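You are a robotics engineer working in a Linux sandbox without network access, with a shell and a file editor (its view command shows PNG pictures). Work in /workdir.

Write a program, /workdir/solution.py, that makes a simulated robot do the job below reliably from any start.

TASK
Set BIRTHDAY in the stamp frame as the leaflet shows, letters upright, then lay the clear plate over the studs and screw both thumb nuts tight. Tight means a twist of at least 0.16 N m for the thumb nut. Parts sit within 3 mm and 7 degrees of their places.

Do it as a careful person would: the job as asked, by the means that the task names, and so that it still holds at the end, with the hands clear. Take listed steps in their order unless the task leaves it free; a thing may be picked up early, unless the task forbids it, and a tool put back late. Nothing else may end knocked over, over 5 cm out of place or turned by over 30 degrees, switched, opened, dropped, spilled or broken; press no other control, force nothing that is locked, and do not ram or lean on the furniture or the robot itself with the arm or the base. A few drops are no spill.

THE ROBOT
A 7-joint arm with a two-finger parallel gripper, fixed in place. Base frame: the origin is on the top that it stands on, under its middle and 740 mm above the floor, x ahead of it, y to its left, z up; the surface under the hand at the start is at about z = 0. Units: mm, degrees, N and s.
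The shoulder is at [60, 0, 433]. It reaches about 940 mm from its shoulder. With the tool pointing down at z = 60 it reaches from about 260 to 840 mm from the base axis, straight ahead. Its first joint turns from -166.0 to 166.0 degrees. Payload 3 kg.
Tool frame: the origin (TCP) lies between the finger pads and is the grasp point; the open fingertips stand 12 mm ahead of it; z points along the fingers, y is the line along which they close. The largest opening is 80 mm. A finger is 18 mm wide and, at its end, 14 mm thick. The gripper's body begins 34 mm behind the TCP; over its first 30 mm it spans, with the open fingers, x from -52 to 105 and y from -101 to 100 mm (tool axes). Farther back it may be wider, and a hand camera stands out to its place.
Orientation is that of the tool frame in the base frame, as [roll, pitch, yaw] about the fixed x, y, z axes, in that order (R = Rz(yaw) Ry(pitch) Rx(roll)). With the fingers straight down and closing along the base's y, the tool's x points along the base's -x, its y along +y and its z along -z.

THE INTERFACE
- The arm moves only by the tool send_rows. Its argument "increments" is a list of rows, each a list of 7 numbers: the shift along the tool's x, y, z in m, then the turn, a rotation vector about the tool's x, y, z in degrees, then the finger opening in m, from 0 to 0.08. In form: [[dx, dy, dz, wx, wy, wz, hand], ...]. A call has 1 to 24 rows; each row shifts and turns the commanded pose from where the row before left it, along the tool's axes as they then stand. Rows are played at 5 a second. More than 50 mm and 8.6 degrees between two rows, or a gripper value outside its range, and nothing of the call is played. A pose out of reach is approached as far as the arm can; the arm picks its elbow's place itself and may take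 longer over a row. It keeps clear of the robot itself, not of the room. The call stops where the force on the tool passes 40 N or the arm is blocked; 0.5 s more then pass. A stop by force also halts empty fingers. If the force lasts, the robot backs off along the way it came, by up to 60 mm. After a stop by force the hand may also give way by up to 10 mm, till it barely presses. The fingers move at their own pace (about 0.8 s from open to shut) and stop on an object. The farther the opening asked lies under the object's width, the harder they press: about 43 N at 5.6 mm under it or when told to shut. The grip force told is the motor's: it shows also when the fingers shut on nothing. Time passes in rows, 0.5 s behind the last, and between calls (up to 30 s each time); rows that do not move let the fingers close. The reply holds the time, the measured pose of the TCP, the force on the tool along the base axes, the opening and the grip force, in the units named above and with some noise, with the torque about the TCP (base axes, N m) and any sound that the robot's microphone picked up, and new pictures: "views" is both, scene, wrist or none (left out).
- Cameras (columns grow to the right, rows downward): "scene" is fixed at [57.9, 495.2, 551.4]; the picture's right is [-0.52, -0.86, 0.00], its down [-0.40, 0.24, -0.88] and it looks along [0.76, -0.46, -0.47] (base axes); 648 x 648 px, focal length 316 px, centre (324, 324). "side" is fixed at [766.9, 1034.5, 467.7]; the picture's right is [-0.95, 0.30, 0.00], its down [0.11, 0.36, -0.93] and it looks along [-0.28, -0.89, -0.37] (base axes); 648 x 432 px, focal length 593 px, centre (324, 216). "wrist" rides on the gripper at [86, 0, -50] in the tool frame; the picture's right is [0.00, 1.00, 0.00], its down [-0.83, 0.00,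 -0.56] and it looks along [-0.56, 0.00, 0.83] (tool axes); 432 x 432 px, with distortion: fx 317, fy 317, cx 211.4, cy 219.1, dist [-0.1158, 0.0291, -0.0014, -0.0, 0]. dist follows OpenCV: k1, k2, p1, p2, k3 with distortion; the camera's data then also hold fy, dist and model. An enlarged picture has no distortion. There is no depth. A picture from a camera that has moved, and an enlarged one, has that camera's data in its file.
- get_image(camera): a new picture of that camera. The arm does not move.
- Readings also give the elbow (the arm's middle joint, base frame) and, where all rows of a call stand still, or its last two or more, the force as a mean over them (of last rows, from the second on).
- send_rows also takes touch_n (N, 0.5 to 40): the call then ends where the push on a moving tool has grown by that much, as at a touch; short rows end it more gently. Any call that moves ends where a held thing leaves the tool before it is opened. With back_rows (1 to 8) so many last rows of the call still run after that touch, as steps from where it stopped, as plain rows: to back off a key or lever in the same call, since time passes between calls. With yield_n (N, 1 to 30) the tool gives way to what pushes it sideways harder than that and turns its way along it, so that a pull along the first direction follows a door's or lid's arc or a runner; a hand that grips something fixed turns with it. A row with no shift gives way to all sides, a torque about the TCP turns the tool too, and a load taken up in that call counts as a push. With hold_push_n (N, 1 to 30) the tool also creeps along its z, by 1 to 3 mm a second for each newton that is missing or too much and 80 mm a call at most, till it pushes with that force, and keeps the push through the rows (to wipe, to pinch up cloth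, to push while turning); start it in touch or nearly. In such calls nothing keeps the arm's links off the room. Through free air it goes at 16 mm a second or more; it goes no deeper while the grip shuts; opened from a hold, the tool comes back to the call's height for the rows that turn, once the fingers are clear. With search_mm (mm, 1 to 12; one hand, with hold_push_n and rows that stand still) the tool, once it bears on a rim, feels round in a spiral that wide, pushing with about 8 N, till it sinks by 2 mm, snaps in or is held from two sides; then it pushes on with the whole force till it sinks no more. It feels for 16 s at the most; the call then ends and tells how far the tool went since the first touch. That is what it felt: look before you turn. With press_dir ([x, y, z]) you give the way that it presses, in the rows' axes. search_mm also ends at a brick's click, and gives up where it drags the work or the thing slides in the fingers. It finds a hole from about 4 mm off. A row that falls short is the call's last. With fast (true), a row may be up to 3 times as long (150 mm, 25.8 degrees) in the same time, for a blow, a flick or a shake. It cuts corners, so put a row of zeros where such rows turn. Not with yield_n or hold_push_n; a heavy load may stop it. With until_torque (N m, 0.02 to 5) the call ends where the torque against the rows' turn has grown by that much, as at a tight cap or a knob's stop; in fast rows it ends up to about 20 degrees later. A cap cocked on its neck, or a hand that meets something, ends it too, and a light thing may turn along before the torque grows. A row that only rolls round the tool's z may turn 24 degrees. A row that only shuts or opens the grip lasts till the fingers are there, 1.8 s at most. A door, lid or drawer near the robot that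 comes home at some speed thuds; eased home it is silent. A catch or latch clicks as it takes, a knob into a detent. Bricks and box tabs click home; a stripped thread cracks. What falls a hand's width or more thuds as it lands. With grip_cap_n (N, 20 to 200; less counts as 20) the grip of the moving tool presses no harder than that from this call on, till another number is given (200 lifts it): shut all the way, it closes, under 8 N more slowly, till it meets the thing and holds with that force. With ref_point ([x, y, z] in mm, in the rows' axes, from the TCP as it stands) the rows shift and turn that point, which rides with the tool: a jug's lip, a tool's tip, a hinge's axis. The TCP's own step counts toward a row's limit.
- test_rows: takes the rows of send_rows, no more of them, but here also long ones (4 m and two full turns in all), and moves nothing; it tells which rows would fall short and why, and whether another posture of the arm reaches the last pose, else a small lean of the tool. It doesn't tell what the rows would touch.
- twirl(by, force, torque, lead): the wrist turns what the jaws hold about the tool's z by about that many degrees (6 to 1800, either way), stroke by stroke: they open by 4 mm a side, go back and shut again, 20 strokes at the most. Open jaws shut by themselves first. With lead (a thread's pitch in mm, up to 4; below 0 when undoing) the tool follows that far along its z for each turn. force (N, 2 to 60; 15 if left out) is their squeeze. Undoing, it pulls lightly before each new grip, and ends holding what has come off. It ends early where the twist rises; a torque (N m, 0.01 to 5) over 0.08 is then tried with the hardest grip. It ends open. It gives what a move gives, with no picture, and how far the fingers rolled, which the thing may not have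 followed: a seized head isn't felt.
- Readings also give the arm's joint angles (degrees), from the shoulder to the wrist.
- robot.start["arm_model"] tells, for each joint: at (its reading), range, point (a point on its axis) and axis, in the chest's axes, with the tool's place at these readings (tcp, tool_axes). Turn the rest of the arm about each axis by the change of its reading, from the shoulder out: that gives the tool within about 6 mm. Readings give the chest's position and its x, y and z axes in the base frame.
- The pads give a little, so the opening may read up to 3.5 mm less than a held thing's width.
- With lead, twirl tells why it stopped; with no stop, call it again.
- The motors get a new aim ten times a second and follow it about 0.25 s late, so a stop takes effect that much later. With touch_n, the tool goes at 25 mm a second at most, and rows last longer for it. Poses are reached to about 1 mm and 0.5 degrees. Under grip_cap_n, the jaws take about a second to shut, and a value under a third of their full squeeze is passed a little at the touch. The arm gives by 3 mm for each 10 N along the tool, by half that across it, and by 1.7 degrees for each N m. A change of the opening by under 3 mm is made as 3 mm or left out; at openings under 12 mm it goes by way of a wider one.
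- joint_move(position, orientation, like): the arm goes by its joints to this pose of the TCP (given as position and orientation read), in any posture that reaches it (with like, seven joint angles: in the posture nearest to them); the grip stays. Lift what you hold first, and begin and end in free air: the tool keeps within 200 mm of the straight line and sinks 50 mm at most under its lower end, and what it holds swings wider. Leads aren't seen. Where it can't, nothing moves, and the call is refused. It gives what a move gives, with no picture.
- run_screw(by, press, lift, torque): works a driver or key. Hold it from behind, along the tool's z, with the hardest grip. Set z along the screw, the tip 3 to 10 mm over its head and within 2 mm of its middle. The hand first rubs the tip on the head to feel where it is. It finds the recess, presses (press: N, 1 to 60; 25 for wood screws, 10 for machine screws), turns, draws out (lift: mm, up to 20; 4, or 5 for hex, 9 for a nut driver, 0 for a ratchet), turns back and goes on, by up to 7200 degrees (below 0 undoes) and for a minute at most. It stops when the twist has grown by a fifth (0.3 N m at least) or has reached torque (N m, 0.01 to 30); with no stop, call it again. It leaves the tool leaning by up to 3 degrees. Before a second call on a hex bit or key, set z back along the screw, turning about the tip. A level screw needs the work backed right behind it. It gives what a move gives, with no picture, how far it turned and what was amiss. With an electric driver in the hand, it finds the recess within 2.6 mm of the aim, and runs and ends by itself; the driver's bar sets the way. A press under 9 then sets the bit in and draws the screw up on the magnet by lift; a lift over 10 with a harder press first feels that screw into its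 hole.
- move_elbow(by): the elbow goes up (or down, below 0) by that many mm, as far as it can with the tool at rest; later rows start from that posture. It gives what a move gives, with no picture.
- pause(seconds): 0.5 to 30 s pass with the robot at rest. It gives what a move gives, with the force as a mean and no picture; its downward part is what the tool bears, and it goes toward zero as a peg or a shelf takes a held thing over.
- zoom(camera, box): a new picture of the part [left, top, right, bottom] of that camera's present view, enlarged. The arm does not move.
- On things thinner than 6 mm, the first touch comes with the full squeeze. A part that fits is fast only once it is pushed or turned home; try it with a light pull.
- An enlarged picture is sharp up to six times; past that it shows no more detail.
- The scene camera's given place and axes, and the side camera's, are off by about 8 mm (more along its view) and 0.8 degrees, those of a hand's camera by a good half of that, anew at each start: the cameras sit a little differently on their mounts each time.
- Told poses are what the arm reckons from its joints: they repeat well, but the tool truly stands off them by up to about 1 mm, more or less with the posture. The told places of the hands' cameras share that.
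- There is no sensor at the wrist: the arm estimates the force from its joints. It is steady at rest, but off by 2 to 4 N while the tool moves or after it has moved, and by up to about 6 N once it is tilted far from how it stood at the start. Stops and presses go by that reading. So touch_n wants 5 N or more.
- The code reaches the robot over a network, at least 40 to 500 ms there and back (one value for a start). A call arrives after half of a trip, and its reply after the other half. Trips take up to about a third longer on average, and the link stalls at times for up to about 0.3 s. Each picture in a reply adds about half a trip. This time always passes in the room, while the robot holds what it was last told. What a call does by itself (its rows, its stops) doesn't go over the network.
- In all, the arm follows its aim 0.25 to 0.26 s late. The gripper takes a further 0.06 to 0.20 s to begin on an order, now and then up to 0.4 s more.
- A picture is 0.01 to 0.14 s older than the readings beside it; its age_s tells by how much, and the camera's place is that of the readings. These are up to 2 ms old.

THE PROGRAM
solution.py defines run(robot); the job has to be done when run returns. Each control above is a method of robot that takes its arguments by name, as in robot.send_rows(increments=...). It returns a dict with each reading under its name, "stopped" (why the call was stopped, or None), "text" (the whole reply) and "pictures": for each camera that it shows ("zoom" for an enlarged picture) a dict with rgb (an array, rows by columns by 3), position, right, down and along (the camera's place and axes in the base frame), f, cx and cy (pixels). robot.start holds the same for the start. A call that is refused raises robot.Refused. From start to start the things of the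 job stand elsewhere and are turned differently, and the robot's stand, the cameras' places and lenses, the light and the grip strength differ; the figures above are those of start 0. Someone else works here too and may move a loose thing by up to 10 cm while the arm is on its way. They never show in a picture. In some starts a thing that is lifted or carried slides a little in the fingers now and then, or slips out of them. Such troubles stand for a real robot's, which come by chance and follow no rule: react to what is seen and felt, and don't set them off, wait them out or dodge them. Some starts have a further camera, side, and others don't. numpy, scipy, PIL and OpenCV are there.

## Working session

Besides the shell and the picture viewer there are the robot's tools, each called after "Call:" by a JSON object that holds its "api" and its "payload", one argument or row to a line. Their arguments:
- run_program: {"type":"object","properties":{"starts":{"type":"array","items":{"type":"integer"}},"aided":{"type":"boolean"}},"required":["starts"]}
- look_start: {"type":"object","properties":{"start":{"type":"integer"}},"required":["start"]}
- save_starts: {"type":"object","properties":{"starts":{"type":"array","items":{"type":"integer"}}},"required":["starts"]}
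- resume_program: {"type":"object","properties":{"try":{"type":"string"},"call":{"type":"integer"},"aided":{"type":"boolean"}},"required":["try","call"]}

Start 0 reads:
clock: 0.0
position: [537.5, -156.8, 251.5]
orientation: [180.0, 0.0, 180.0]
wrist_force: [0.0, 0.0, 0.0]
moment: [0.0, 0.0, 0.0]
finger_gap: 80.1
finger_force: 0.1
joint angles: [-33.5, 9.6, 15.0, 136.9, -4.4, 33.9, -15.0]
elbow: [181.2, -55.0, 730.9]
chest position: [-0.0, 0.0, 433.0]
chest axes: [[1.0, -0.0002, 0.0], [0.0002, 1.0, 0.0], [0.0, 0.0, 1.0]]
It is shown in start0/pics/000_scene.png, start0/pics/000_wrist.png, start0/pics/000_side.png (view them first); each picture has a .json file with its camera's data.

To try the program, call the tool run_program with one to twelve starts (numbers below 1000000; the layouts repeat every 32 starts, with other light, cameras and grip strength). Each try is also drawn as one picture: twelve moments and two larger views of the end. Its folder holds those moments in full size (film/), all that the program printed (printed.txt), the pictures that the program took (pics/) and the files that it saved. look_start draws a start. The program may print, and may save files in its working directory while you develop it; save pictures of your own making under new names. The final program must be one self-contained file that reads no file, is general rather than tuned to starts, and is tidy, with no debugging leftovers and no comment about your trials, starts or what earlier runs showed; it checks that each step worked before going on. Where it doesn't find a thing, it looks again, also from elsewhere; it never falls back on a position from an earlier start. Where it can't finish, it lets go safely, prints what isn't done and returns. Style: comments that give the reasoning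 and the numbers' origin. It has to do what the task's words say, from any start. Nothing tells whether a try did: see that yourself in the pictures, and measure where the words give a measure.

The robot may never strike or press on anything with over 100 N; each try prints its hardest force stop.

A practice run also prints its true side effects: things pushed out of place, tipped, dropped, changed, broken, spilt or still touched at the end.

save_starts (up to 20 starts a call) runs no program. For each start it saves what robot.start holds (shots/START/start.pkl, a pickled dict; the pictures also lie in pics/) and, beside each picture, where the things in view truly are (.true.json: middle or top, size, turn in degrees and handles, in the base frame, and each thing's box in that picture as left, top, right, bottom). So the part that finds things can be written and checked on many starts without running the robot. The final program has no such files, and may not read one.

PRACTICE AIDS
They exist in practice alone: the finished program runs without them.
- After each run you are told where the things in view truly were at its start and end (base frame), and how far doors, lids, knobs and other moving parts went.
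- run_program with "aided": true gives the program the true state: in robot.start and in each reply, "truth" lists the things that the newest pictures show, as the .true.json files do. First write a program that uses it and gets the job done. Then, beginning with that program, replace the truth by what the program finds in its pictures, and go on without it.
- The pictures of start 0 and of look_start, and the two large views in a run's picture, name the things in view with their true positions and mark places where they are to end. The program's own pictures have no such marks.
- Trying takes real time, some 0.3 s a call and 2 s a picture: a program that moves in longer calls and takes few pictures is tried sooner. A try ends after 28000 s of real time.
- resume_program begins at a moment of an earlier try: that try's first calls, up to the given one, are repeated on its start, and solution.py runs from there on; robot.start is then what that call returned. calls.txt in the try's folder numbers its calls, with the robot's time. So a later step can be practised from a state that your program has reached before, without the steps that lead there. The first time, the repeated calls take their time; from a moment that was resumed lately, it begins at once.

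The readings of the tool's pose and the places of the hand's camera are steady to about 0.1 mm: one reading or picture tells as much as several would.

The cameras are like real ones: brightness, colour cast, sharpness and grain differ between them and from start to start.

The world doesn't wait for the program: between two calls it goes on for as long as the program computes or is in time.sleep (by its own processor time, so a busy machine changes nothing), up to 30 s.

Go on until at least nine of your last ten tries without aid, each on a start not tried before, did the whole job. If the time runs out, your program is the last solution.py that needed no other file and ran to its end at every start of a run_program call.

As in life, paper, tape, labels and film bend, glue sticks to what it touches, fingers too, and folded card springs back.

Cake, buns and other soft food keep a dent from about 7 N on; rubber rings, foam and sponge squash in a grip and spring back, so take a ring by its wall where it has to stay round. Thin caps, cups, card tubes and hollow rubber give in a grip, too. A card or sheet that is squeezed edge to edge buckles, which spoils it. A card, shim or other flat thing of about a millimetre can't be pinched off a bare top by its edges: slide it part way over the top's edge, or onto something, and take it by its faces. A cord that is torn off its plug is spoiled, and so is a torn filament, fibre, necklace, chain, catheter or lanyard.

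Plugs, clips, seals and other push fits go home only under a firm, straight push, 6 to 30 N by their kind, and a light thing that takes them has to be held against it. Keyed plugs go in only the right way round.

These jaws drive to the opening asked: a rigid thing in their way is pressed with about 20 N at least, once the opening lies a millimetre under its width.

```bash
cd /workdir; ls -laR . | head -50; for f in start0/pics/*.json; do echo $f; cat $f; echo; done; nproc; free -g; python3 -c "import cv2, numpy, scipy; print(cv2.__version__, numpy.__version__, scipy.__version__)"
```

```text
.:
total 16
drwxr-xr-x  4 agent agent 4096 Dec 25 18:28 .
drwxr-xr-x 22 root  root  4096 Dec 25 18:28 ..
drwxr-xr-x  2 agent agent 4096 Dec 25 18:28 pics
drwxr-xr-x  3 agent agent 4096 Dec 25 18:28 start0

./pics:
total 8
drwxr-xr-x 2 agent agent 4096 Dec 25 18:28 .
drwxr-xr-x 4 agent agent 4096 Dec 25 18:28 ..

./start0:
total 12
drwxr-xr-x 3 agent agent 4096 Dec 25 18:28 .
drwxr-xr-x 4 agent agent 4096 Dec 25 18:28 ..
drwxr-xr-x 2 agent agent 4096 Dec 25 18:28 pics

./start0/pics:
total 1372
drwxr-xr-x 2 agent agent   4096 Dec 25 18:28 .
drwxr-xr-x 3 agent agent   4096 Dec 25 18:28 ..
-rw-r--r-- 1 agent agent    195 Jan  1  1970 000_scene.json
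-rw-r--r-- 1 agent agent 615754 Jan  1  1970 000_scene.png
-rw-r--r-- 1 agent agent    195 Jan  1  1970 000_side.json
-rw-r--r-- 1 agent agent 503797 Jan  1  1970 000_side.png
-rw-r--r-- 1 agent agent    271 Jan  1  1970 000_wrist.json
-rw-r--r-- 1 agent agent 261443 Jan  1  1970 000_wrist.png
start0/pics/000_scene.json
{"position": [57.9, 495.2, 551.4], "right": [-0.5167, -0.8562, 0.0], "down": [-0.3997, 0.2412, -0.8843], "along": [0.7571, -0.4569, -0.4669], "f": 315.6, "cx": 324.0, "cy": 324.0, "age_s": 0.045}
start0/pics/000_side.json
{"position": [766.9, 1034.5, 467.7], "right": [-0.9549, 0.297, 0.0], "down": [0.1109, 0.3566, -0.9276], "along": [-0.2755, -0.8858, -0.3735], "f": 592.7, "cx": 324.0, "cy": 216.0, "age_s": 0.054}
start0/pics/000_wrist.json
{"position": [451.7, -155.9, 301.1], "right": [0.0016, 1.0, -0.0006], "down": [0.8275, -0.001, 0.5615], "along": [0.5615, -0.0014, -0.8275], "f": 317.0, "cx": 211.4, "cy": 219.1, "fy": 317.0, "dist": [-0.1158, 0.0291, -0.0014, -0.0, 0], "model": "radial", "age_s": 0.038}
2
               total        used        free      shared  buff/cache   available
Mem:               3           0           3           0           0           3
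Swap:              0           0           0
4.12.0 2.3.5 1.16.1
```

View /workdir/start0/pics/000_scene.png

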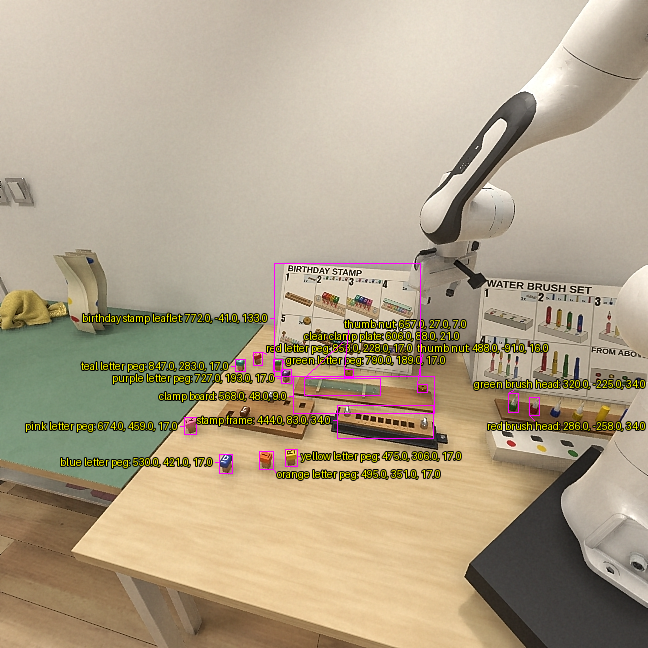

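View /workdir/start0/pics/000_wrist.png

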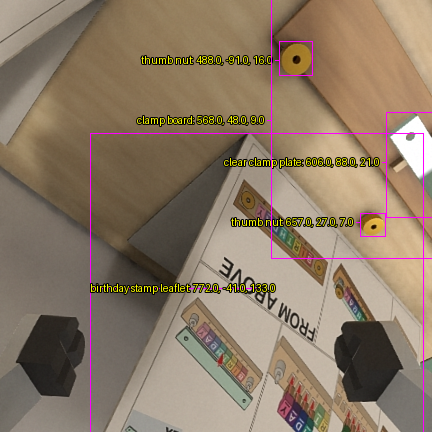

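View /workdir/start0/pics/000_side.png

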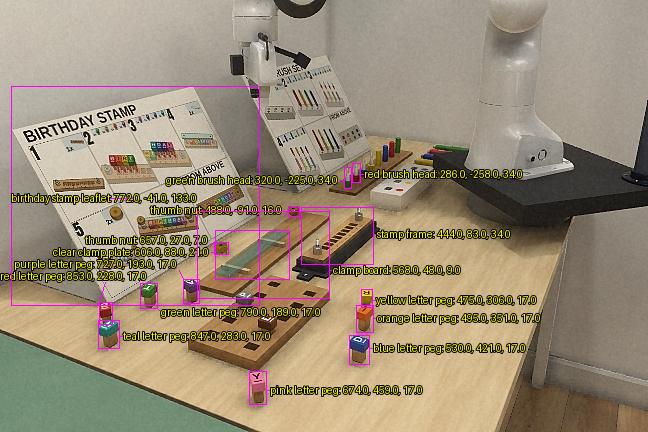

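Call:
{"api": "save_starts", "payload": {
  "starts": [0,1,2,3,4,5,6,7,8,9,10,11,12,13,14,15]
}}

```text
shots/0: start.pkl, pics/000_scene.true.json, pics/000_wrist.true.json, pics/000_side.true.json
shots/1: start.pkl, pics/000_scene.true.json, pics/000_wrist.true.json, pics/000_side.true.json
shots/2: start.pkl, pics/000_scene.true.json, pics/000_wrist.true.json, pics/000_side.true.json
shots/3: start.pkl, pics/000_scene.true.json, pics/000_wrist.true.json, pics/000_side.true.json
shots/4: start.pkl, pics/000_scene.true.json, pics/000_wrist.true.json, pics/000_side.true.json
shots/5: start.pkl, pics/000_scene.true.json, pics/000_wrist.true.json, pics/000_side.true.json
shots/6: start.pkl, pics/000_scene.true.json, pics/000_wrist.true.json, pics/000_side.true.json
shots/7: start.pkl, pics/000_scene.true.json, pics/000_wrist.true.json, pics/000_side.true.json
shots/8: start.pkl, pics/000_scene.true.json, pics/000_wrist.true.json, pics/000_side.true.json
shots/9: start.pkl, pics/000_scene.true.json, pics/000_wrist.true.json, pics/000_side.true.json
shots/10: start.pkl, pics/000_scene.true.json, pics/000_wrist.true.json, pics/000_side.true.json
shots/11: start.pkl, pics/000_scene.true.json, pics/000_wrist.true.json, pics/000_side.true.json
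shots/12: start.pkl, pics/000_scene.true.json, pics/000_wrist.true.json, pics/000_side.true.json
shots/13: start.pkl, pics/000_scene.true.json, pics/000_wrist.true.json, pics/000_side.true.json
shots/14: start.pkl, pics/000_scene.true.json, pics/000_wrist.true.json, pics/000_side.true.json
shots/15: start.pkl, pics/000_scene.true.json, pics/000_wrist.true.json, pics/000_side.true.json
```

Call:
{"api": "look_start", "payload": {
  "start": 1
}}

```text
clock: 0.0
position: [547.0, 32.8, 312.8]
orientation: [180.0, 0.0, -180.0]
wrist_force: [0.0, 0.0, 0.0]
moment: [0.0, 0.0, 0.0]
finger_gap: 79.9
finger_force: 0.1
joint angles: [14.2, -0.2, -10.4, 138.1, -0.1, 42.1, 3.9]
elbow: [141.1, 5.1, 749.1]
chest position: [0.1, 0.0, 433.0]
chest axes: [[1.0, 0.0, 0.0], [0.0, 1.0, 0.0], [0.0, 0.0, 1.0]]
pictures: runs/002_start1/pics/000_scene.png, runs/002_start1/pics/000_wrist.png, runs/002_start1/pics/000_side.png
```

```bash
cd /workdir; ls -R shots/0; cat shots/0/pics/000_scene.true.json; echo; python3 -c "
import pickle
s=pickle.load(open('shots/0/start.pkl','rb'))
for k,v in s.items():
    if k!='pictures': print(k,v)
for k,v in s['pictures'].items(): print(k,{a:b for a,b in v.items() if a!='rgb'})
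"
```

```text
shots/0:
pics
start.pkl

shots/0/pics:
000_scene.json
000_scene.png
000_scene.true.json
000_side.json
000_side.png
000_side.true.json
000_wrist.json
000_wrist.png
000_wrist.true.json
{"time_s": 0.0, "things": [{"name": "teal letter peg", "centre": [847.0, 283.0, 17.0], "size": [16.0, 22.0, 33.0], "yaw": 136.0, "tilt": 0, "foot_top_z": [0.0, 33.0], "box": [235, 359, 245, 371]}, {"name": "red letter peg", "centre": [853.0, 228.0, 17.0], "size": [16.0, 22.0, 33.0], "yaw": -176.0, "tilt": 0, "foot_top_z": [0.0, 33.0], "box": [253, 352, 262, 365]}, {"name": "pink letter peg", "centre": [674.0, 459.0, 17.0], "size": [16.0, 22.0, 33.0], "yaw": 179.0, "tilt": 0, "foot_top_z": [0.0, 33.0], "box": [184, 417, 196, 434]}, {"name": "green letter peg", "centre": [790.0, 189.0, 17.0], "size": [16.0, 22.0, 33.0], "yaw": -31.0, "tilt": 0, "foot_top_z": [0.0, 33.0], "box": [273, 359, 282, 371]}, {"name": "purple letter peg", "centre": [727.0, 193.0, 17.0], "size": [16.0, 22.0, 33.0], "yaw": 21.0, "tilt": 0, "foot_top_z": [0.0, 33.0], "box": [281, 369, 291, 383]}, {"name": "yellow letter peg", "centre": [475.0, 306.0, 17.0], "size": [16.0, 22.0, 33.0], "yaw": -20.0, "tilt": 0, "foot_top_z": [0.0, 33.0], "box": [285, 449, 297, 466]}, {"name": "orange letter peg", "centre": [495.0, 351.0, 17.0], "size": [16.0, 22.0, 33.0], "yaw": -50.0, "tilt": 0, "foot_top_z": [0.0, 33.0], "box": [259, 451, 273, 469]}, {"name": "blue letter peg", "centre": [530.0, 421.0, 17.0], "size": [16.0, 22.0, 33.0], "yaw": -137.0, "tilt": 0, "foot_top_z": [0.0, 33.0], "box": [219, 454, 232, 473]}, {"name": "clear clamp plate", "centre": [606.0, 88.0, 21.0], "size": [200.0, 30.0, 6.0], "yaw": -133.0, "tilt": 0, "foot_top_z": [18.0, 24.0], "box": [304, 378, 380, 395]}, {"name": "thumb nut", "centre": [488.0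, -91.0, 16.0], "size": [24.0, 24.0, 14.0], "yaw": -128.0, "tilt": 0, "foot_top_z": [9.0, 23.0], "box": [417, 384, 427, 392]}, {"name": "thumb nut", "centre": [657.0, 27.0, 7.0], "size": [24.0, 24.0, 14.0], "yaw": 111.0, "tilt": 0, "foot_top_z": [0.0, 14.0], "box": [344, 369, 353, 377]}, {"name": "birthday stamp leaflet", "centre": [772.0, -41.0, 133.0], "size": [420.0, 193.0, 265.0], "yaw": -135.0, "tilt": 0, "foot_top_z": [0.0, 265.0], "box": [274, 263, 420, 376]}, {"name": "green brush head", "centre": [320.0, -225.0, 34.0], "size": [17.0, 17.0, 49.0], "yaw": 45.0, "tilt": 0, "foot_top_z": [9.0, 58.0], "box": [508, 393, 518, 412]}, {"name": "clamp board", "centre": [568.0, 48.0, 9.0], "size": [360.0, 75.0, 18.0], "yaw": -133.0, "tilt": 0, "foot_top_z": [0.0, 18.0], "box": [293, 376, 434, 413]}, {"name": "stamp frame", "centre": [444.0, 83.0, 34.0], "size": [210.0, 44.0, 43.0], "yaw": -135.0, "tilt": 0, "foot_top_z": [12.0, 55.0], "box": [337, 405, 433, 438]}, {"name": "red brush head", "centre": [286.0, -258.0, 34.0], "size": [17.0, 17.0, 49.0], "yaw": 45.0, "tilt": 0, "foot_top_z": [9.0, 58.0], "box": [529, 397, 539, 415]}]}
stopped None
text clock: 0.0
position: [537.5, -156.8, 251.5]
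orientation: [180.0, 0.0, 180.0]
wrist_force: [0.0, 0.0, 0.0]
moment: [0.0, 0.0, 0.0]
finger_gap: 80.1
finger_force: 0.1
joint angles: [-33.5, 9.6, 15.0, 136.9, -4.4, 33.9, -15.0]
elbow: [181.2, -55.0, 730.9]
chest position: [-0.0, 0.0, 433.0]
chest axes: [[1.0, -0.0002, 0.0], [0.0002, 1.0, 0.0], [0.0, 0.0, 1.0]]
clock 0.0
position [537.5, -156.8, 251.5]
orientation [180.0, 0.0, 180.0]
wrist_force [0.0, 0.0, 0.0]
moment [0.0, 0.0, 0.0]
finger_gap 80.1
finger_force 0.1
joint angles [-33.5, 9.6, 15.0, 136.9, -4.4, 33.9, -15.0]
elbow [181.2, -55.0, 730.9]
chest position [-0.0, 0.0, 433.0]
chest axes [[1.0, -0.0002, 0.0], [0.0002, 1.0, 0.0], [0.0, 0.0, 1.0]]
arm_model {'at': [-33.45, 9.6, 14.98, 136.89, -4.45, 33.92, -14.96], 'range': [[-164.0, 164.0], [-99.0, 99.0], [-164.0, 164.0], [6.0, 174.0], [-164.0, 164.0], [-33.0, 179.0], [-209.0, 119.0]], 'point': [[60.0, 0.0, 0.0], [60.0, 0.0, 0.0], [104.0, -29.0, 311.6], [181.3, -54.6, 298.3], [452.5, -133.8, 25.6], [452.5, -133.8, 25.6], [537.5, -156.6, -81.5]], 'axis': [[0.0, 0.0, 1.0], [0.5512, 0.8344, 0.0], [0.1391, -0.0919, 0.986], [0.3199, 0.9465, 0.0431], [0.539, -0.1444, -0.8299], [0.2585, 0.966, -0.0002], [-0.0001, -0.0002, -1.0]], 'slides': [False, False, False, False, False, False, False], 'tcp': [537.5, -156.6, -181.5], 'tool_axes': [[-1.0, 0.0004, 0.0001], [0.0004, 1.0, -0.0002], [-0.0001, -0.0002, -1.0]]}
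scene {'position': array([ 57.9, 495.2, 551.4]), 'right': array([-0.5167, -0.8562,  0.    ]), 'down': array([-0.3997,  0.2412, -0.8843]), 'along': array([ 0.7571, -0.4569, -0.4669]), 'f': 315.6, 'cx': 324.0, 'cy': 324.0, 'age_s': 0.045}
wrist {'position': array([ 451.7, -155.9,  301.1]), 'right': array([ 1.6e-03,  1.0e+00, -6.0e-04]), 'down': array([ 0.8275, -0.001 ,  0.5615]), 'along': array([ 0.5615, -0.0014, -0.8275]), 'f': 317.0, 'cx': 211.4, 'cy': 219.1, 'fy': 317.0, 'dist': array([-0.1158,  0.0291, -0.0014, -0.    ,  0.    ]), 'model': 'radial', 'age_s': 0.038}
side {'position': array([ 766.9, 1034.5,  467.7]), 'right': array([-0.9549,  0.297 ,  0.    ]), 'down': array([ 0.1109,  0.3566, -0.9276]), 'along': array([-0.2755, -0.8858, -0.3735]), 'f': 592.7, 'cx': 324.0, 'cy': 216.0, 'age_s': 0.054}
```

View /workdir/runs/002_start1/pics/000_scene.png

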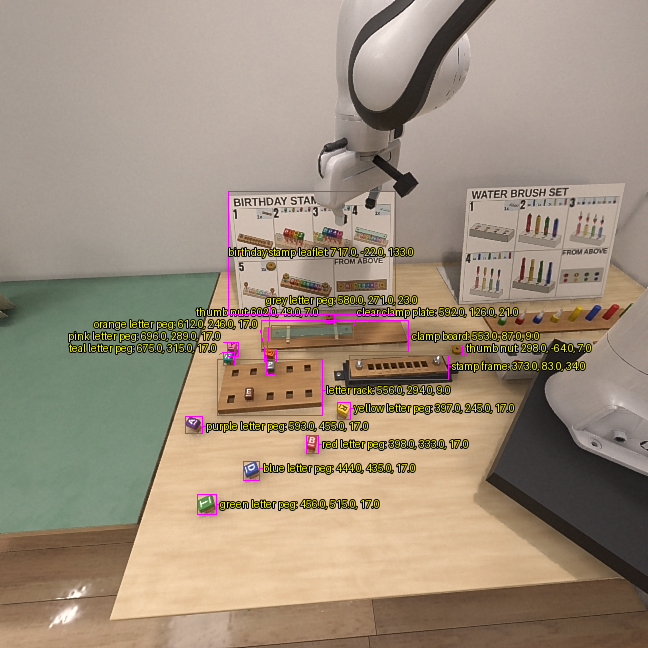

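View /workdir/runs/002_start1/pics/000_wrist.png

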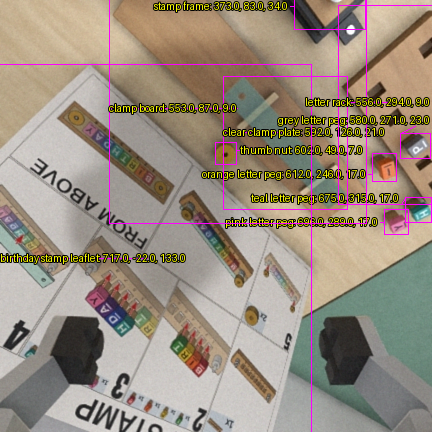

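Call:
{"api": "save_starts", "payload": {
  "starts": [16,17,18,19,20,21,22,23,24,25,26,27,28,29,30,31]
}}

```text
shots/16: start.pkl, pics/000_scene.true.json, pics/000_wrist.true.json, pics/000_side.true.json
shots/17: start.pkl, pics/000_scene.true.json, pics/000_wrist.true.json, pics/000_side.true.json
shots/18: start.pkl, pics/000_scene.true.json, pics/000_wrist.true.json, pics/000_side.true.json
shots/19: start.pkl, pics/000_scene.true.json, pics/000_wrist.true.json, pics/000_side.true.json
shots/20: start.pkl, pics/000_scene.true.json, pics/000_wrist.true.json, pics/000_side.true.json
shots/21: start.pkl, pics/000_scene.true.json, pics/000_wrist.true.json, pics/000_side.true.json
shots/22: start.pkl, pics/000_scene.true.json, pics/000_wrist.true.json, pics/000_side.true.json
shots/23: start.pkl, pics/000_scene.true.json, pics/000_wrist.true.json, pics/000_side.true.json
shots/24: start.pkl, pics/000_scene.true.json, pics/000_wrist.true.json, pics/000_side.true.json
shots/25: start.pkl, pics/000_scene.true.json, pics/000_wrist.true.json, pics/000_side.true.json
shots/26: start.pkl, pics/000_scene.true.json, pics/000_wrist.true.json, pics/000_side.true.json
shots/27: start.pkl, pics/000_scene.true.json, pics/000_wrist.true.json, pics/000_side.true.json
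shots/28: start.pkl, pics/000_scene.true.json, pics/000_wrist.true.json, pics/000_side.true.json
shots/29: start.pkl, pics/000_scene.true.json, pics/000_wrist.true.json, pics/000_side.true.json
shots/30: start.pkl, pics/000_scene.true.json, pics/000_wrist.true.json, pics/000_side.true.json
shots/31: start.pkl, pics/000_scene.true.json, pics/000_wrist.true.json, pics/000_side.true.json
```

```bash
cd /workdir; cat > tab.py <<'E'
import json,pickle,glob,numpy as np
for s in range(32):
    st=pickle.load(open(f'shots/{s}/start.pkl','rb'))
    T={}
    for f in glob.glob(f'shots/{s}/pics/*.true.json'):
        for t in json.load(open(f))['things']:
            T[(t['name'],tuple(t['centre']))]=t
    print('==',s,st['position'],st['orientation'],list(st['pictures']),'scene',st['pictures']['scene']['position'],st['pictures']['scene']['f'], 'wf',st['pictures']['wrist']['f'])
    for k in sorted(T):
        t=T[k]
        if 'brush' in t['name']: continue
        print('   ',t['name'],t['centre'],'r=%d'%np.hypot(*t['centre'][:2]),t['yaw'],t['tilt'] or '', t['size'] if s==0 else '')
E
python3 tab.py > tab.txt; head -130 tab.txt; grep == tab.txt
```

```text
== 0 [537.5, -156.8, 251.5] [180.0, 0.0, 180.0] ['scene', 'wrist', 'side'] scene [ 57.9 495.2 551.4] 315.6 wf 317.0
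    birthday stamp leaflet [772.0, -41.0, 133.0] r=773 -135.0  [420.0, 193.0, 265.0]
    blue letter peg [530.0, 421.0, 17.0] r=676 -137.0  [16.0, 22.0, 33.0]
    clamp board [568.0, 48.0, 9.0] r=570 -133.0  [360.0, 75.0, 18.0]
    clear clamp plate [606.0, 88.0, 21.0] r=612 -133.0  [200.0, 30.0, 6.0]
    green letter peg [790.0, 189.0, 17.0] r=812 -31.0  [16.0, 22.0, 33.0]
    orange letter peg [495.0, 351.0, 17.0] r=606 -50.0  [16.0, 22.0, 33.0]
    pink letter peg [674.0, 459.0, 17.0] r=815 179.0  [16.0, 22.0, 33.0]
    purple letter peg [727.0, 193.0, 17.0] r=752 21.0  [16.0, 22.0, 33.0]
    red letter peg [853.0, 228.0, 17.0] r=882 -176.0  [16.0, 22.0, 33.0]
    stamp frame [444.0, 83.0, 34.0] r=451 -135.0  [210.0, 44.0, 43.0]
    teal letter peg [847.0, 283.0, 17.0] r=893 136.0  [16.0, 22.0, 33.0]
    thumb nut [488.0, -91.0, 16.0] r=496 -128.0  [24.0, 24.0, 14.0]
    thumb nut [657.0, 27.0, 7.0] r=657 111.0  [24.0, 24.0, 14.0]
    yellow letter peg [475.0, 306.0, 17.0] r=565 -20.0  [16.0, 22.0, 33.0]
== 1 [547.0, 32.8, 312.8] [180.0, 0.0, -180.0] ['scene', 'wrist', 'side'] scene [225.  494.4 548.9] 298.4 wf 317.0
    birthday stamp leaflet [717.0, -22.0, 133.0] r=717 -136.0  
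    blue letter peg [444.0, 435.0, 17.0] r=621 157.0  
    clamp board [553.0, 87.0, 9.0] r=559 -135.0  
    clear clamp plate [592.0, 126.0, 21.0] r=605 -135.0  
    green letter peg [456.0, 515.0, 17.0] r=687 -23.0  
    grey letter peg [580.0, 271.0, 23.0] r=640 -134.0  
    letter rack [556.0, 294.0, 9.0] r=628 -134.0  
    orange letter peg [612.0, 246.0, 17.0] r=659 -64.0  
    pink letter peg [696.0, 289.0, 17.0] r=753 -148.0  
    purple letter peg [593.0, 455.0, 17.0] r=747 -68.0  
    red letter peg [398.0, 333.0, 17.0] r=518 -150.0  
    stamp frame [373.0, 83.0, 34.0] r=382 -135.0  
    teal letter peg [675.0, 315.0, 17.0] r=744 36.0  
    thumb nut [298.0, -64.0, 7.0] r=304 59.0  
    thumb nut [602.0, 49.0, 7.0] r=603 -76.0  
    yellow letter peg [397.0, 245.0, 17.0] r=466 101.0  
== 2 [448.1, 335.4, 334.2] [-180.0, 0.0, -180.0] ['scene', 'wrist', 'side'] scene [ 55.2 500.9 707.1] 276.9 wf 317.0
    birthday stamp leaflet [481.0, 369.0, 133.0] r=606 -90.0  
    blue letter peg [124.0, 474.0, 10.0] r=489 2.0 80 
    clamp board [319.0, 451.0, 9.0] r=552 -90.0  
    clear clamp plate [319.0, 506.0, 21.0] r=598 -90.0  
    green letter peg [76.0, 686.0, 17.0] r=690 122.0  
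    orange letter peg [96.0, 338.0, 17.0] r=351 120.0  
    pink letter peg [5.0, 634.0, 17.0] r=634 36.0  
    purple letter peg [281.0, 701.0, 17.0] r=755 -38.0  
    red letter peg [35.0, 476.0, 17.0] r=477 39.0  
    stamp frame [205.0, 323.0, 34.0] r=382 -90.0  
    teal letter peg [126.0, 404.0, 17.0] r=423 -120.0  
    thumb nut [285.0, 508.0, 16.0] r=582 -79.0  
    thumb nut [310.0, 211.0, 7.0] r=374 -46.0  
    yellow letter peg [257.0, 600.0, 17.0] r=652 178.0  
== 3 [239.9, 496.8, 312.8] [180.0, 0.0, 180.0] ['scene', 'wrist', 'side'] scene [ 399.4 -492.4  709. ] 274.8 wf 317.0
    birthday stamp leaflet [250.0, 587.0, 133.0] r=638 45.0  
    blue letter peg [631.0, 281.0, 17.0] r=690 94.0  
    brown letter peg [354.0, 222.0, 23.0] r=417 45.0  
    clamp board [344.0, 462.0, 9.0] r=576 45.0  
    clear clamp plate [305.0, 423.0, 21.0] r=521 45.0  
    green letter peg [475.0, 349.0, 17.0] r=589 72.0  
    grey letter peg [335.0, 297.0, 23.0] r=447 45.0  
    letter rack [359.0, 274.0, 9.0] r=451 45.0  
    orange letter peg [530.0, 292.0, 17.0] r=605 137.0  
    pink letter peg [193.0, 260.0, 17.0] r=323 -58.0  
    purple letter peg [506.0, 176.0, 17.0] r=535 -107.0  
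    red letter peg [159.0, 307.0, 17.0] r=345 47.0  
    teal letter peg [412.0, 191.0, 17.0] r=454 -145.0  
    thumb nut [523.0, 366.0, 7.0] r=638 25.0  
    thumb nut [542.0, 639.0, 7.0] r=837 -67.0  
    yellow letter peg [226.0, 188.0, 17.0] r=293 159.0  
== 4 [284.9, 435.5, 305.5] [179.9, 0.1, -179.9] ['scene', 'wrist', 'side'] scene [ 396.7 -492.   550.4] 259.2 wf 317.0
    birthday stamp leaflet [187.0, 648.0, 133.0] r=674 45.0  
    blue letter peg [133.0, 264.0, 17.0] r=295 -43.0  
    clamp board [296.0, 517.0, 9.0] r=595 44.0  
    clear clamp plate [257.0, 478.0, 21.0] r=542 44.0  
    green letter peg [306.0, 101.0, 17.0] r=322 -9.0  
    grey letter peg [265.0, 297.0, 23.0] r=398 45.0  
    letter rack [288.0, 274.0, 9.0] r=397 45.0  
    orange letter peg [344.0, 142.0, 17.0] r=372 156.0  
    pink letter peg [408.0, 244.0, 17.0] r=475 -176.0  
    purple letter peg [425.0, 207.0, 17.0] r=472 -54.0  
    red letter peg [321.0, 422.0, 17.0] r=530 58.0  
    stamp frame [475.0, 483.0, 34.0] r=677 45.0  
    teal letter peg [459.0, 142.0, 17.0] r=480 123.0  
    thumb nut [382.0, 652.0, 16.0] r=755 -150.0  
    thumb nut [415.0, 625.0, 16.0] r=750 147.0  
    yellow letter peg [490.0, 369.0, 17.0] r=613 -159.0  
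== 5 [228.7, 507.9, 313.2] [-180.0, 0.0, 180.0] ['scene', 'wrist', 'side'] scene [  54.8 -493.5  709.6] 334.1 wf 317.0
    blue letter peg [284.0, 146.0, 17.0] r=319 13.0  
    clear clamp plate [632.0, 149.0, 21.0] r=649 -133.0  
    green letter peg [397.0, 244.0, 17.0] r=465 163.0  
    orange letter peg [435.0, 216.0, 17.0] r=485 -9.0  
    pink letter peg [516.0, 363.0, 17.0] r=630 -105.0  
    purple letter peg [449.0, 509.0, 17.0] r=678 -7.0  
    red letter peg [711.0, 326.0, 17.0] r=782 -43.0  
    teal letter peg [454.0, 376.0, 17.0] r=589 161.0  
    thumb nut [377.0, -78.0, 7.0] r=384 -26.0  
    thumb nut [398.0, -10.0, 7.0] r=398 -33.0  
    yellow letter peg [539.0, 419.0, 17.0] r=682 160.0  
== 6 [453.4, 309.5, 257.4] [-179.9, -0.1, -179.9] ['scene', 'wrist', 'side'] scene [ 56.2 496.1 548.7] 259.3 wf 317.0
    blue letter peg [463.0, 316.0, 17.0] r=560 -14.0  
    brown letter peg [354.0, 364.0, 23.0] r=507 45.0  
    clamp board [366.0, 620.0, 9.0] r=719 45.0  
    clear clamp plate [327.0, 582.0, 21.0] r=667 45.0  
    green letter peg [205.0, 376.0, 17.0] r=428 6.0  
    grey letter peg [336.0, 439.0, 23.0] r=552 45.0  
    letter rack [359.0, 415.0, 9.0] r=548 45.0  
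    orange letter peg [519.0, 436.0, 17.0] r=677 -60.0  
    pink letter peg [399.0, 311.0, 17.0] r=505 -148.0  
    purple letter peg [556.0, 487.0, 17.0] r=739 -87.0  
    red letter peg [538.0, 389.0, 17.0] r=663 52.0  
    stamp frame [546.0, 624.0, 34.0] r=829 45.0  
    teal letter peg [164.0, 436.0, 17.0] r=465 -144.0  
    thumb nut [287.0, 612.0, 7.0] r=675 110.0  
    thumb nut [460.0, 631.0, 7.0] r=780 -167.0  
    yellow letter peg [234.0, 315.0, 17.0] r=392 86.0  
== 7 [504.5, 242.4, 301.4] [-180.0, 0.0, 180.0] ['scene', 'wrist', 'side'] scene [ 225.  -492.4  711.1] 241.8 wf 317.0
    blue letter peg [524.0, 411.0, 17.0] r=665 -9.0  
    brown letter peg [636.0, 343.0, 23.0] r=722 -135.0  
    clamp board [629.0, 81.0, 9.0] r=634 -136.0  
    clear clamp plate [669.0, 119.0, 21.0] r=679 -136.0  
    green letter peg [787.0, 315.0, 17.0] r=847 -86.0  
    grey letter peg [654.0, 268.0, 23.0] r=706 -135.0  
    letter rack [631.0, 292.0, 9.0] r=695 -135.0  
    orange letter peg [756.0, 288.0, 17.0] r=808 -155.0  
    pink letter peg [822.0, 153.0, 17.0] r=836 156.0  
    purple letter peg [409.0, 222.0, 17.0] r=465 75.0  
    red letter peg [573.0, 432.0, 17.0] r=717 -71.0  
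    stamp frame [444.0, 83.0, 34.0] r=451 -135.0  
    teal letter peg [646.0, 443.0, 17.0] r=783 -68.0  
    thumb nut [438.0, -81.0, 7.0] r=445 -25.0  
    thumb nut [548.0, 105.0, 7.0] r=557 -119.0  
    yellow letter peg [489.0, 255.0, 10.0] r=551 97.0 80 
== 8 [474.9, 77.9, 300.9] [-180.0, 0.0, -180.0] ['scene', 'wrist', 'side'] scene [ 225.6 -642.9  711. ] 269.3 wf 317.0
    blue letter peg [411.0, 100.0, 17.0] r=422 43.0  
    brown letter peg [354.0, 222.0, 23.0] r=417 45.0  
== 0 [537.5, -156.8, 251.5] [180.0, 0.0, 180.0] ['scene', 'wrist', 'side'] scene [ 57.9 495.2 551.4] 315.6 wf 317.0
== 1 [547.0, 32.8, 312.8] [180.0, 0.0, -180.0] ['scene', 'wrist', 'side'] scene [225.  494.4 548.9] 298.4 wf 317.0
== 2 [448.1, 335.4, 334.2] [-180.0, 0.0, -180.0] ['scene', 'wrist', 'side'] scene [ 55.2 500.9 707.1] 276.9 wf 317.0
== 3 [239.9, 496.8, 312.8] [180.0, 0.0, 180.0] ['scene', 'wrist', 'side'] scene [ 399.4 -492.4  709. ] 274.8 wf 317.0
== 4 [284.9, 435.5, 305.5] [179.9, 0.1, -179.9] ['scene', 'wrist', 'side'] scene [ 396.7 -492.   550.4] 259.2 wf 317.0
== 5 [228.7, 507.9, 313.2] [-180.0, 0.0, 180.0] ['scene', 'wrist', 'side'] scene [  54.8 -493.5  709.6] 334.1 wf 317.0
== 6 [453.4, 309.5, 257.4] [-179.9, -0.1, -179.9] ['scene', 'wrist', 'side'] scene [ 56.2 496.1 548.7] 259.3 wf 317.0
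== 7 [504.5, 242.4, 301.4] [-180.0, 0.0, 180.0] ['scene', 'wrist', 'side'] scene [ 225.  -492.4  711.1] 241.8 wf 317.0
== 8 [474.9, 77.9, 300.9] [-180.0, 0.0, -180.0] ['scene', 'wrist', 'side'] scene [ 225.6 -642.9  711. ] 269.3 wf 317.0
== 9 [-59.2, 416.6, 348.8] [179.9, 0.0, -179.9] ['scene', 'wrist', 'side'] scene [394.8 499.5 707.1] 264.7 wf 317.0
== 10 [289.2, 339.4, 254.9] [180.0, 0.0, -179.9] ['scene', 'wrist', 'side'] scene [401.  644.7 547.2] 299.2 wf 317.0
== 11 [434.8, 214.7, 337.8] [-180.0, 0.0, 179.9] ['scene', 'wrist', 'side'] scene [ 222.8 -642.9  709. ] 251.3 wf 317.0
== 12 [-107.4, -364.0, 262.1] [179.9, 0.1, -180.0] ['scene', 'wrist', 'side'] scene [ 396.7 -644.6  707.9] 262.0 wf 317.0
== 13 [548.1, 104.8, 353.5] [180.0, 0.0, 180.0] ['scene', 'wrist', 'side'] scene [ 219.9 -490.   713.4] 245.2 wf 317.0
== 14 [366.4, 306.4, 256.3] [180.0, 0.0, 180.0] ['scene', 'wrist', 'side'] scene [ 223.3 -490.4  553.7] 300.4 wf 317.0
== 15 [-32.4, 409.3, 325.6] [180.0, 0.1, -179.9] ['scene', 'wrist', 'side'] scene [ 396.1 -642.   710.9] 282.3 wf 317.0
== 16 [465.3, 93.3, 289.0] [-180.0, 0.1, 179.9] ['scene', 'wrist', 'side'] scene [224.6 496.1 707.6] 333.1 wf 317.0
== 17 [506.6, 63.2, 311.2] [-180.0, 0.0, -179.9] ['scene', 'wrist', 'side'] scene [ 403.5 -491.3  551.5] 264.5 wf 317.0
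== 18 [431.3, 104.2, 261.9] [-180.0, 0.0, -179.9] ['scene', 'wrist', 'side'] scene [225.  496.4 547.8] 284.0 wf 317.0
== 19 [475.0, -237.5, 271.6] [-180.0, 0.0, 179.9] ['scene', 'wrist', 'side'] scene [  53.7 -493.2  549.2] 315.9 wf 317.0
== 20 [-123.3, 437.9, 348.5] [-180.0, 0.0, 180.0] ['scene', 'wrist', 'side'] scene [394.5 645.7 548.4] 217.2 wf 317.0
== 21 [467.8, -127.2, 331.3] [179.9, 0.0, 179.9] ['scene', 'wrist', 'side'] scene [226.2 646.1 708.6] 246.4 wf 317.0
== 22 [459.7, 138.6, 283.9] [180.0, 0.0, -180.0] ['scene', 'wrist', 'side'] scene [220.4 643.7 547.8] 228.2 wf 317.0
== 23 [394.2, 388.2, 272.1] [180.0, 0.0, -180.0] ['scene', 'wrist', 'side'] scene [ 404.1 -644.   708.5] 245.3 wf 317.0
== 24 [463.1, -144.5, 289.4] [-180.0, 0.0, 179.9] ['scene', 'wrist', 'side'] scene [ 55.3 494.6 708.9] 267.3 wf 317.0
== 25 [183.7, 424.9, 267.4] [180.0, 0.0, -180.0] ['scene', 'wrist', 'side'] scene [ 397.4 -492.9  709. ] 248.5 wf 317.0
== 26 [335.2, 256.4, 292.7] [180.0, 0.1, -179.8] ['scene', 'wrist', 'side'] scene [ 55.4 498.1 547.5] 239.3 wf 317.0
== 27 [179.7, 516.4, 266.9] [180.0, 0.0, 180.0] ['scene', 'wrist', 'side'] scene [396.4 646.7 546.9] 325.0 wf 317.0
== 28 [317.6, 356.8, 283.5] [-180.0, 0.0, 180.0] ['scene', 'wrist', 'side'] scene [ 223.5 -493.9  708.4] 266.6 wf 317.0
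== 29 [260.4, 421.1, 357.1] [-180.0, 0.0, -179.8] ['scene', 'wrist', 'side'] scene [ 397.1 -491.5  710.8] 252.5 wf 317.0
== 30 [504.3, 242.7, 273.4] [-180.0, 0.0, -179.9] ['scene', 'wrist', 'side'] scene [ 53.9 645.8 547.5] 217.2 wf 317.0
== 31 [97.4, 548.0, 346.2] [-180.0, 0.0, 180.0] ['scene', 'wrist', 'side'] scene [394.4 498.7 547.5] 219.1 wf 317.0
```

```bash
cd /workdir; sed -n '128,600p' tab.txt | grep -v '^==' >/dev/null; python3 - <<'E'
import json,pickle,glob,numpy as np
for s in range(32):
    T={}
    for f in glob.glob(f'shots/{s}/pics/*.true.json'):
        for t in json.load(open(f))['things']:
            T[(t['name'],tuple(t['centre']))]=t
    o=[]
    for k in sorted(T):
        t=T[k];n=t['name']
        r=np.hypot(*t['centre'][:2])
        if n in('stamp frame','birthday stamp leaflet','clear clamp plate'): o.append(f"{n.split()[-1]}({t['centre'][0]:.0f},{t['centre'][1]:.0f},{t['yaw']:.0f})")
        elif 'brush' in n: continue
        elif t['tilt']: o.append(f"TILT {n} {t['centre']} {t['tilt']}")
        elif 'peg' in n and t['centre'][2]!=17 and n.split()[0] not in('grey','brown'): o.append(f"HIGH {n} {t['centre']}")
        elif 'nut' in n: o.append(f"nut z{t['centre'][2]:.0f} r{r:.0f}")
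    rs=[np.hypot(*t['centre'][:2]) for t in T.values() if 'peg' in t['name']]
    print(s,'pegs',len(rs),'r %d-%d'%(min(rs),max(rs)),' '.join(o))
print(set(t['name'] for f in glob.glob('shots/*/pics/*.true.json') for t in json.load(open(f))['things']))
E
python3 - <<'E'
import cv2,numpy as np
for g in range(2):
  ims=[cv2.resize(cv2.imread(f'/workdir/shots/{s}/pics/000_scene.png'),(480,480),interpolation=cv2.INTER_AREA) for s in range(g*16,g*16+16)]
  for i,im in enumerate(ims): cv2.putText(im,str(g*16+i),(5,25),0,0.9,(0,0,255),2)
  cv2.imwrite(f'/workdir/pics/m_scene{g}.jpg',np.vstack([np.hstack(ims[i*4:i*4+4]) for i in range(4)]))
E
```

```text
0 pegs 8 r 565-893 leaflet(772,-41,-135) plate(606,88,-133) frame(444,83,-135) nut z16 r496 nut z7 r658
1 pegs 9 r 466-753 leaflet(717,-22,-136) plate(592,126,-135) frame(373,83,-135) nut z7 r305 nut z7 r604
2 pegs 8 r 351-755 leaflet(481,369,-90) TILT blue letter peg [124.0, 474.0, 10.0] 80 plate(319,506,-90) frame(205,323,-90) nut z16 r582 nut z7 r375
3 pegs 10 r 293-690 leaflet(250,587,45) plate(305,423,45) nut z7 r638 nut z7 r838
4 pegs 9 r 295-613 leaflet(187,648,45) plate(257,478,44) frame(475,483,45) nut z16 r756 nut z16 r750
5 pegs 8 r 319-782 plate(632,149,-133) nut z7 r385 nut z7 r398
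6 pegs 10 r 392-739 plate(327,582,45) frame(546,624,45) nut z7 r676 nut z7 r781
7 pegs 10 r 465-847 plate(669,119,-136) frame(444,83,-135) nut z7 r445 nut z7 r558 TILT yellow letter peg [489.0, 255.0, 10.0] 80
8 pegs 10 r 417-698 plate(316,416,45) nut z7 r494 nut z7 r820
9 pegs 8 r 458-813 plate(330,558,-90) frame(205,373,-90) nut z7 r496 nut z7 r377
10 pegs 10 r 342-741 plate(327,511,45) frame(546,553,45) nut z7 r811 nut z7 r793
11 pegs 10 r 252-662 leaflet(560,416,-3) plate(493,230,0) TILT thumb nut [381.0, 280.0, 10.0] 41 nut z7 r735
12 pegs 8 r 218-666 leaflet(-162,-536,134) plate(61,-540,135) frame(12,-302,135) nut z16 r401 nut z7 r407
13 pegs 10 r 411-786 plate(413,546,44) nut z7 r742 nut z7 r755
14 pegs 10 r 371-684 plate(327,440,45) frame(546,483,45) nut z7 r773 nut z7 r738
15 pegs 10 r 389-724 plate(134,570,39) nut z7 r838 nut z7 r513
16 pegs 9 r 431-823 leaflet(762,57,-133) plate(638,171,-135) frame(444,154,-135) nut z16 r527 nut z7 r859
17 pegs 10 r 413-727 plate(707,305,-5) frame(828,155,0) nut z7 r535 nut z7 r766
18 pegs 10 r 462-818 plate(406,567,46) nut z7 r716 TILT thumb nut [489.0, 585.0, 10.0] 44
19 pegs 10 r 422-643 plate(580,242,-2) TILT purple letter peg [625.0, 80.0, 8.0] 84 nut z7 r574 nut z7 r743
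20 pegs 8 r 323-797 plate(380,508,-90) nut z7 r400 nut z7 r692
21 pegs 8 r 467-874 plate(682,195,-134) TILT red letter peg [560.0, 210.0, 10.0] 81 nut z7 r433 nut z7 r846
22 pegs 8 r 402-779 leaflet(562,426,-89) plate(390,430,-92) frame(255,273,-90) nut z7 r381 nut z7 r402
23 pegs 10 r 394-838 leaflet(709,400,1) plate(593,230,0) nut z7 r712 TILT thumb nut [780.0, 275.0, 11.0] 55
24 pegs 8 r 405-822 leaflet(748,-13,-133) plate(663,125,-135) frame(444,83,-135) nut z7 r393 nut z7 r433
25 pegs 10 r 370-868 leaflet(213,700,43) plate(265,488,49) nut z7 r392 nut z16 r676
26 pegs 8 r 330-868 leaflet(521,470,-90) plate(330,558,-90) frame(205,373,-90) nut z7 r356 nut z7 r611
27 pegs 10 r 371-749 plate(380,458,-90) frame(255,273,-90) nut z7 r441 nut z7 r379
28 pegs 10 r 388-897 leaflet(582,384,1) plate(593,230,0) nut z7 r694 nut z16 r806
29 pegs 10 r 417-823 leaflet(372,730,39) plate(417,513,42) nut z16 r863 nut z7 r739
30 pegs 8 r 394-810 leaflet(519,355,-91) plate(330,508,-90) frame(205,323,-90) nut z7 r411 nut z7 r535
31 pegs 10 r 375-766 plate(385,464,-90) nut z7 r351 nut z7 r399
{'red brush head', 'grey letter peg', 'birthday stamp leaflet', 'water brush leaflet', 'clamp board', 'green brush head', 'red letter peg', 'teal letter peg', 'orange letter peg', 'green letter peg', 'thumb nut', 'stamp frame', 'yellow letter peg', 'brown letter peg', 'purple letter peg', 'brush stand', 'letter rack', 'clear clamp plate', 'blue brush head', 'pink letter peg', 'blue letter peg'}
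```

View /workdir/pics/m_scene0.jpg

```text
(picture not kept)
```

```bash
cd /workdir; cat > solution.py <<'E'
import numpy as np, pickle, os, time
from scipy.spatial.transform import Rotation as Rot
def pose(r): return np.array(r['position'],float), Rot.from_euler('xyz',r['orientation'],degrees=True).as_matrix()
def down(yaw): return Rot.from_euler('xyz',[180,0,180+yaw],degrees=True).as_matrix()
def run(robot):
    print(os.getcwd(), os.listdir('.'), os.path.exists('/workdir'), [a for a in dir(robot) if a[0]!='_'])
    S={'r':robot.start}
    def go(p,R,g=0.08,**k):
        p0,R0=pose(S['r']); p=np.array(p,float)
        rv=Rot.from_matrix(R0.T@R).as_rotvec(degrees=True)
        n=int(max(1,np.ceil(np.linalg.norm(p-p0)/40),np.ceil(np.linalg.norm(rv)/8)))
        rows=[];Rc=R0
        for i in range(n):
            rows.append(list(Rc.T@(p-p0)/n/1000)+list(rv/n)+[g]); Rc=Rc@Rot.from_rotvec(rv/n,degrees=True).as_matrix()
        for i in range(0,n,24):
            S['r']=robot.send_rows(increments=[[float(x) for x in r] for r in rows[i:i+24]],**k)
        print('goal',p,S['r']['text']); return S['r']
    def zoom(c,b):
        r=robot.zoom(camera=c,box=b); z=r['pictures']['zoom']; print('zoom',z['rgb'].shape,{k:v for k,v in z.items() if k!='rgb'}, [k for k in r]); return r
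    print(robot.start['truth'])
    zoom('side',[10,85,260,300])
    zoom('side',[40,140,150,250])
    zoom('side',[130,130,240,240])
    zoom('side',[280,195,390,290])
    zoom('side',[190,215,300,300])
    zoom('scene',[330,380,450,460])
    go([450,-100,300],down(0))
    go([444,83,200],down(-45),views='wrist')
    zoom('wrist',[60,20,380,340])
    go([444,83,100],down(-45),views='both')
    zoom('wrist',[60,20,380,340])
    zoom('wrist',[140,120,290,270])
    go([495,340,120],down(0),views='wrist')
    zoom('wrist',[60,20,380,340])
    go([600,88,120],down(-45),views='wrist')
    zoom('wrist',[60,20,380,340])
    go([488,-91,80],down(-45),views='wrist')
    zoom('wrist',[140,120,290,270])
    go([520,200,280],down(-45))
    R=down(-45)@Rot.from_euler('y',-15,degrees=True).as_matrix()
    go([560,170,280],R,views='wrist')
    zoom('wrist',[0,0,432,432])
    zoom('wrist',[0,100,216,316])
    zoom('wrist',[216,100,432,316])
    print(robot.test_rows(increments=[[-0.4,0,0.2,0,0,0,0.08]]))
E
```

```text
(no output)
```

Call:
{"api": "run_program", "payload": {
  "starts": [0],
  "aided": true
}}

```text
start 0: the program ran to its end; ended at 17 s after 24 calls; force stops 0; side effects: none; picture: runs/004_start0/film.png
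truly, at the start (base frame, mm): teal letter peg middle [847.0, 283.0, 17.0], turned 136.0 degrees; red letter peg middle [853.0, 228.0, 17.0], turned -176.0 degrees; pink letter peg middle [674.0, 459.0, 17.0], turned 179.0 degrees; green letter peg middle [790.0, 189.0, 17.0], turned -31.0 degrees; purple letter peg middle [727.0, 193.0, 17.0], turned 21.0 degrees; yellow letter peg middle [475.0, 306.0, 17.0], turned -20.0 degrees; orange letter peg middle [495.0, 351.0, 17.0], turned -50.0 degrees; blue letter peg middle [530.0, 421.0, 17.0], turned -137.0 degrees; clear clamp plate middle [606.0, 88.0, 21.0], turned -133.0 degrees; thumb nut middle [488.0, -91.0, 16.0], turned -128.0 degrees; thumb nut middle [657.0, 27.0, 7.0], turned 111.0 degrees; birthday stamp leaflet middle [772.0, -41.0, 133.0], turned -135.0 degrees; green brush head middle [320.0, -225.0, 34.0], turned 45.0 degrees; clamp board middle [568.0, 48.0, 9.0], turned -133.0 degrees; stamp frame middle [444.0, 83.0, 34.0], turned -135.0 degrees; red brush head middle [286.0, -258.0, 34.0], turned 45.0 degrees
truly, at the end (base frame, mm): teal letter peg middle [847.0, 283.0, 17.0], turned 136.0 degrees; red letter peg middle [853.0, 228.0, 17.0], turned -176.0 degrees; pink letter peg middle [674.0, 459.0, 17.0], turned 179.0 degrees; green letter peg middle [790.0, 189.0, 17.0], turned -31.0 degrees; purple letter peg middle [727.0, 193.0, 17.0], turned 21.0 degrees; yellow letter peg middle [475.0, 306.0, 17.0], turned -20.0 degrees; orange letter peg middle [495.0, 351.0, 17.0], turned -50.0 degrees; blue letter peg middle [530.0, 421.0, 17.0], turned -137.0 degrees; clear clamp plate middle [606.0, 88.0, 21.0], turned -133.0 degrees; thumb nut middle [488.0, -91.0, 16.0], turned -128.0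 degrees; thumb nut middle [657.0, 27.0, 7.0], turned 111.0 degrees; grey letter peg middle [654.0, 268.0, 23.0], turned -135.0 degrees; stamp frame middle [444.0, 83.0, 34.0], turned -135.0 degrees; clamp board middle [568.0, 48.0, 9.0], turned -133.0 degrees; letter rack middle [631.0, 292.0, 9.0], turned -135.0 degrees; brown letter peg middle [636.0, 343.0, 23.0], turned -135.0 degrees
, 'f': 590.7, 'cx': -8.7, 'cy': 237.7, 'age_s': 0.025} ['stopped', 'text', '1.86 times; it has an f, cx and cy of its own', 'truth', 'pictures']
{'stopped': None, 'text': 'every row is in reach', 'every row is in reach': '', 'truth': [{'name': 'teal letter peg', 'centre': [847.0, 283.0, 17.0], 'size': [16.0, 22.0, 33.0], 'yaw': 136.0, 'tilt': 0, 'foot_top_z': [0.0, 33.0]}, {'name': 'red letter peg', 'centre': [853.0, 228.0, 17.0], 'size': [16.0, 22.0, 33.0], 'yaw': -176.0, 'tilt': 0, 'foot_top_z': [0.0, 33.0]}, {'name': 'pink letter peg', 'centre': [674.0, 459.0, 17.0], 'size': [16.0, 22.0, 33.0], 'yaw': 179.0, 'tilt': 0, 'foot_top_z': [0.0, 33.0]}, {'name': 'green letter peg', 'centre': [790.0, 189.0, 17.0], 'size': [16.0, 22.0, 33.0], 'yaw': -31.0, 'tilt': 0, 'foot_top_z': [0.0, 33.0]}, {'name': 'purple letter peg', 'centre': [727.0, 193.0, 17.0], 'size': [16.0, 22.0, 33.0], 'yaw': 21.0, 'tilt': 0, 'foot_top_z': [0.0, 33.0]}, {'name': 'yellow letter peg', 'centre': [475.0, 306.0, 17.0], 'size': [16.0, 22.0, 33.0], 'yaw': -20.0, 'tilt': 0, 'foot_top_z': [0.0, 33.0]}, {'name': 'orange letter peg', 'centre': [495.0, 351.0, 17.0], 'size': [16.0, 22.0, 33.0], 'yaw': -50.0, 'tilt': 0, 'foot_top_z': [0.0, 33.0]}, {'name': 'blue letter peg', 'centre': [530.0, 421.0, 17.0], 'size': [16.0, 22.0, 33.0], 'yaw': -137.0, 'tilt': 0, 'foot_top_z': [0.0, 33.0]}, {'name': 'clear clamp plate', 'centre':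 [606.0, 88.0, 21.0], 'size': [200.0, 30.0, 6.0], 'yaw': -133.0, 'tilt': 0, 'foot_top_z': [18.0, 24.0]}, {'name': 'thumb nut', 'centre': [488.0, -91.0, 16.0], 'size': [24.0, 24.0, 14.0], 'yaw': -128.0, 'tilt': 0, 'foot_top_z': [9.0, 23.0]}, {'name': 'thumb nut', 'centre': [657.0, 27.0, 7.0], 'size': [24.0, 24.0, 14.0], 'yaw': 111.0, 'tilt': 0, 'foot_top_z': [0.0, 14.0]}, {'name': 'grey letter peg', 'centre': [654.0, 268.0, 23.0], 'size': [16.0, 22.0, 33.0], 'yaw': -135.0, 'tilt': 0, 'foot_top_z': [6.0, 39.0]}, {'name': 'stamp frame', 'centre': [444.0, 83.0, 34.0], 'size': [210.0, 44.0, 43.0], 'yaw': -135.0, 'tilt': 0, 'foot_top_z': [12.0, 55.0]}, {'name': 'clamp board', 'centre': [568.0, 48.0, 9.0], 'size': [360.0, 75.0, 18.0], 'yaw': -133.0, 'tilt': 0, 'foot_top_z': [0.0, 18.0]}, {'name': 'letter rack', 'centre': [631.0, 292.0, 9.0], 'size': [210.0, 112.0, 18.0], 'yaw': -135.0, 'tilt': 0, 'foot_top_z': [0.0, 18.0]}, {'name': 'brown letter peg', 'centre': [636.0, 343.0, 23.0], 'size': [16.0, 22.0, 33.0], 'yaw': -135.0, 'tilt': 0, 'foot_top_z': [6.0, 39.0]}], 'pictures': {}}
```

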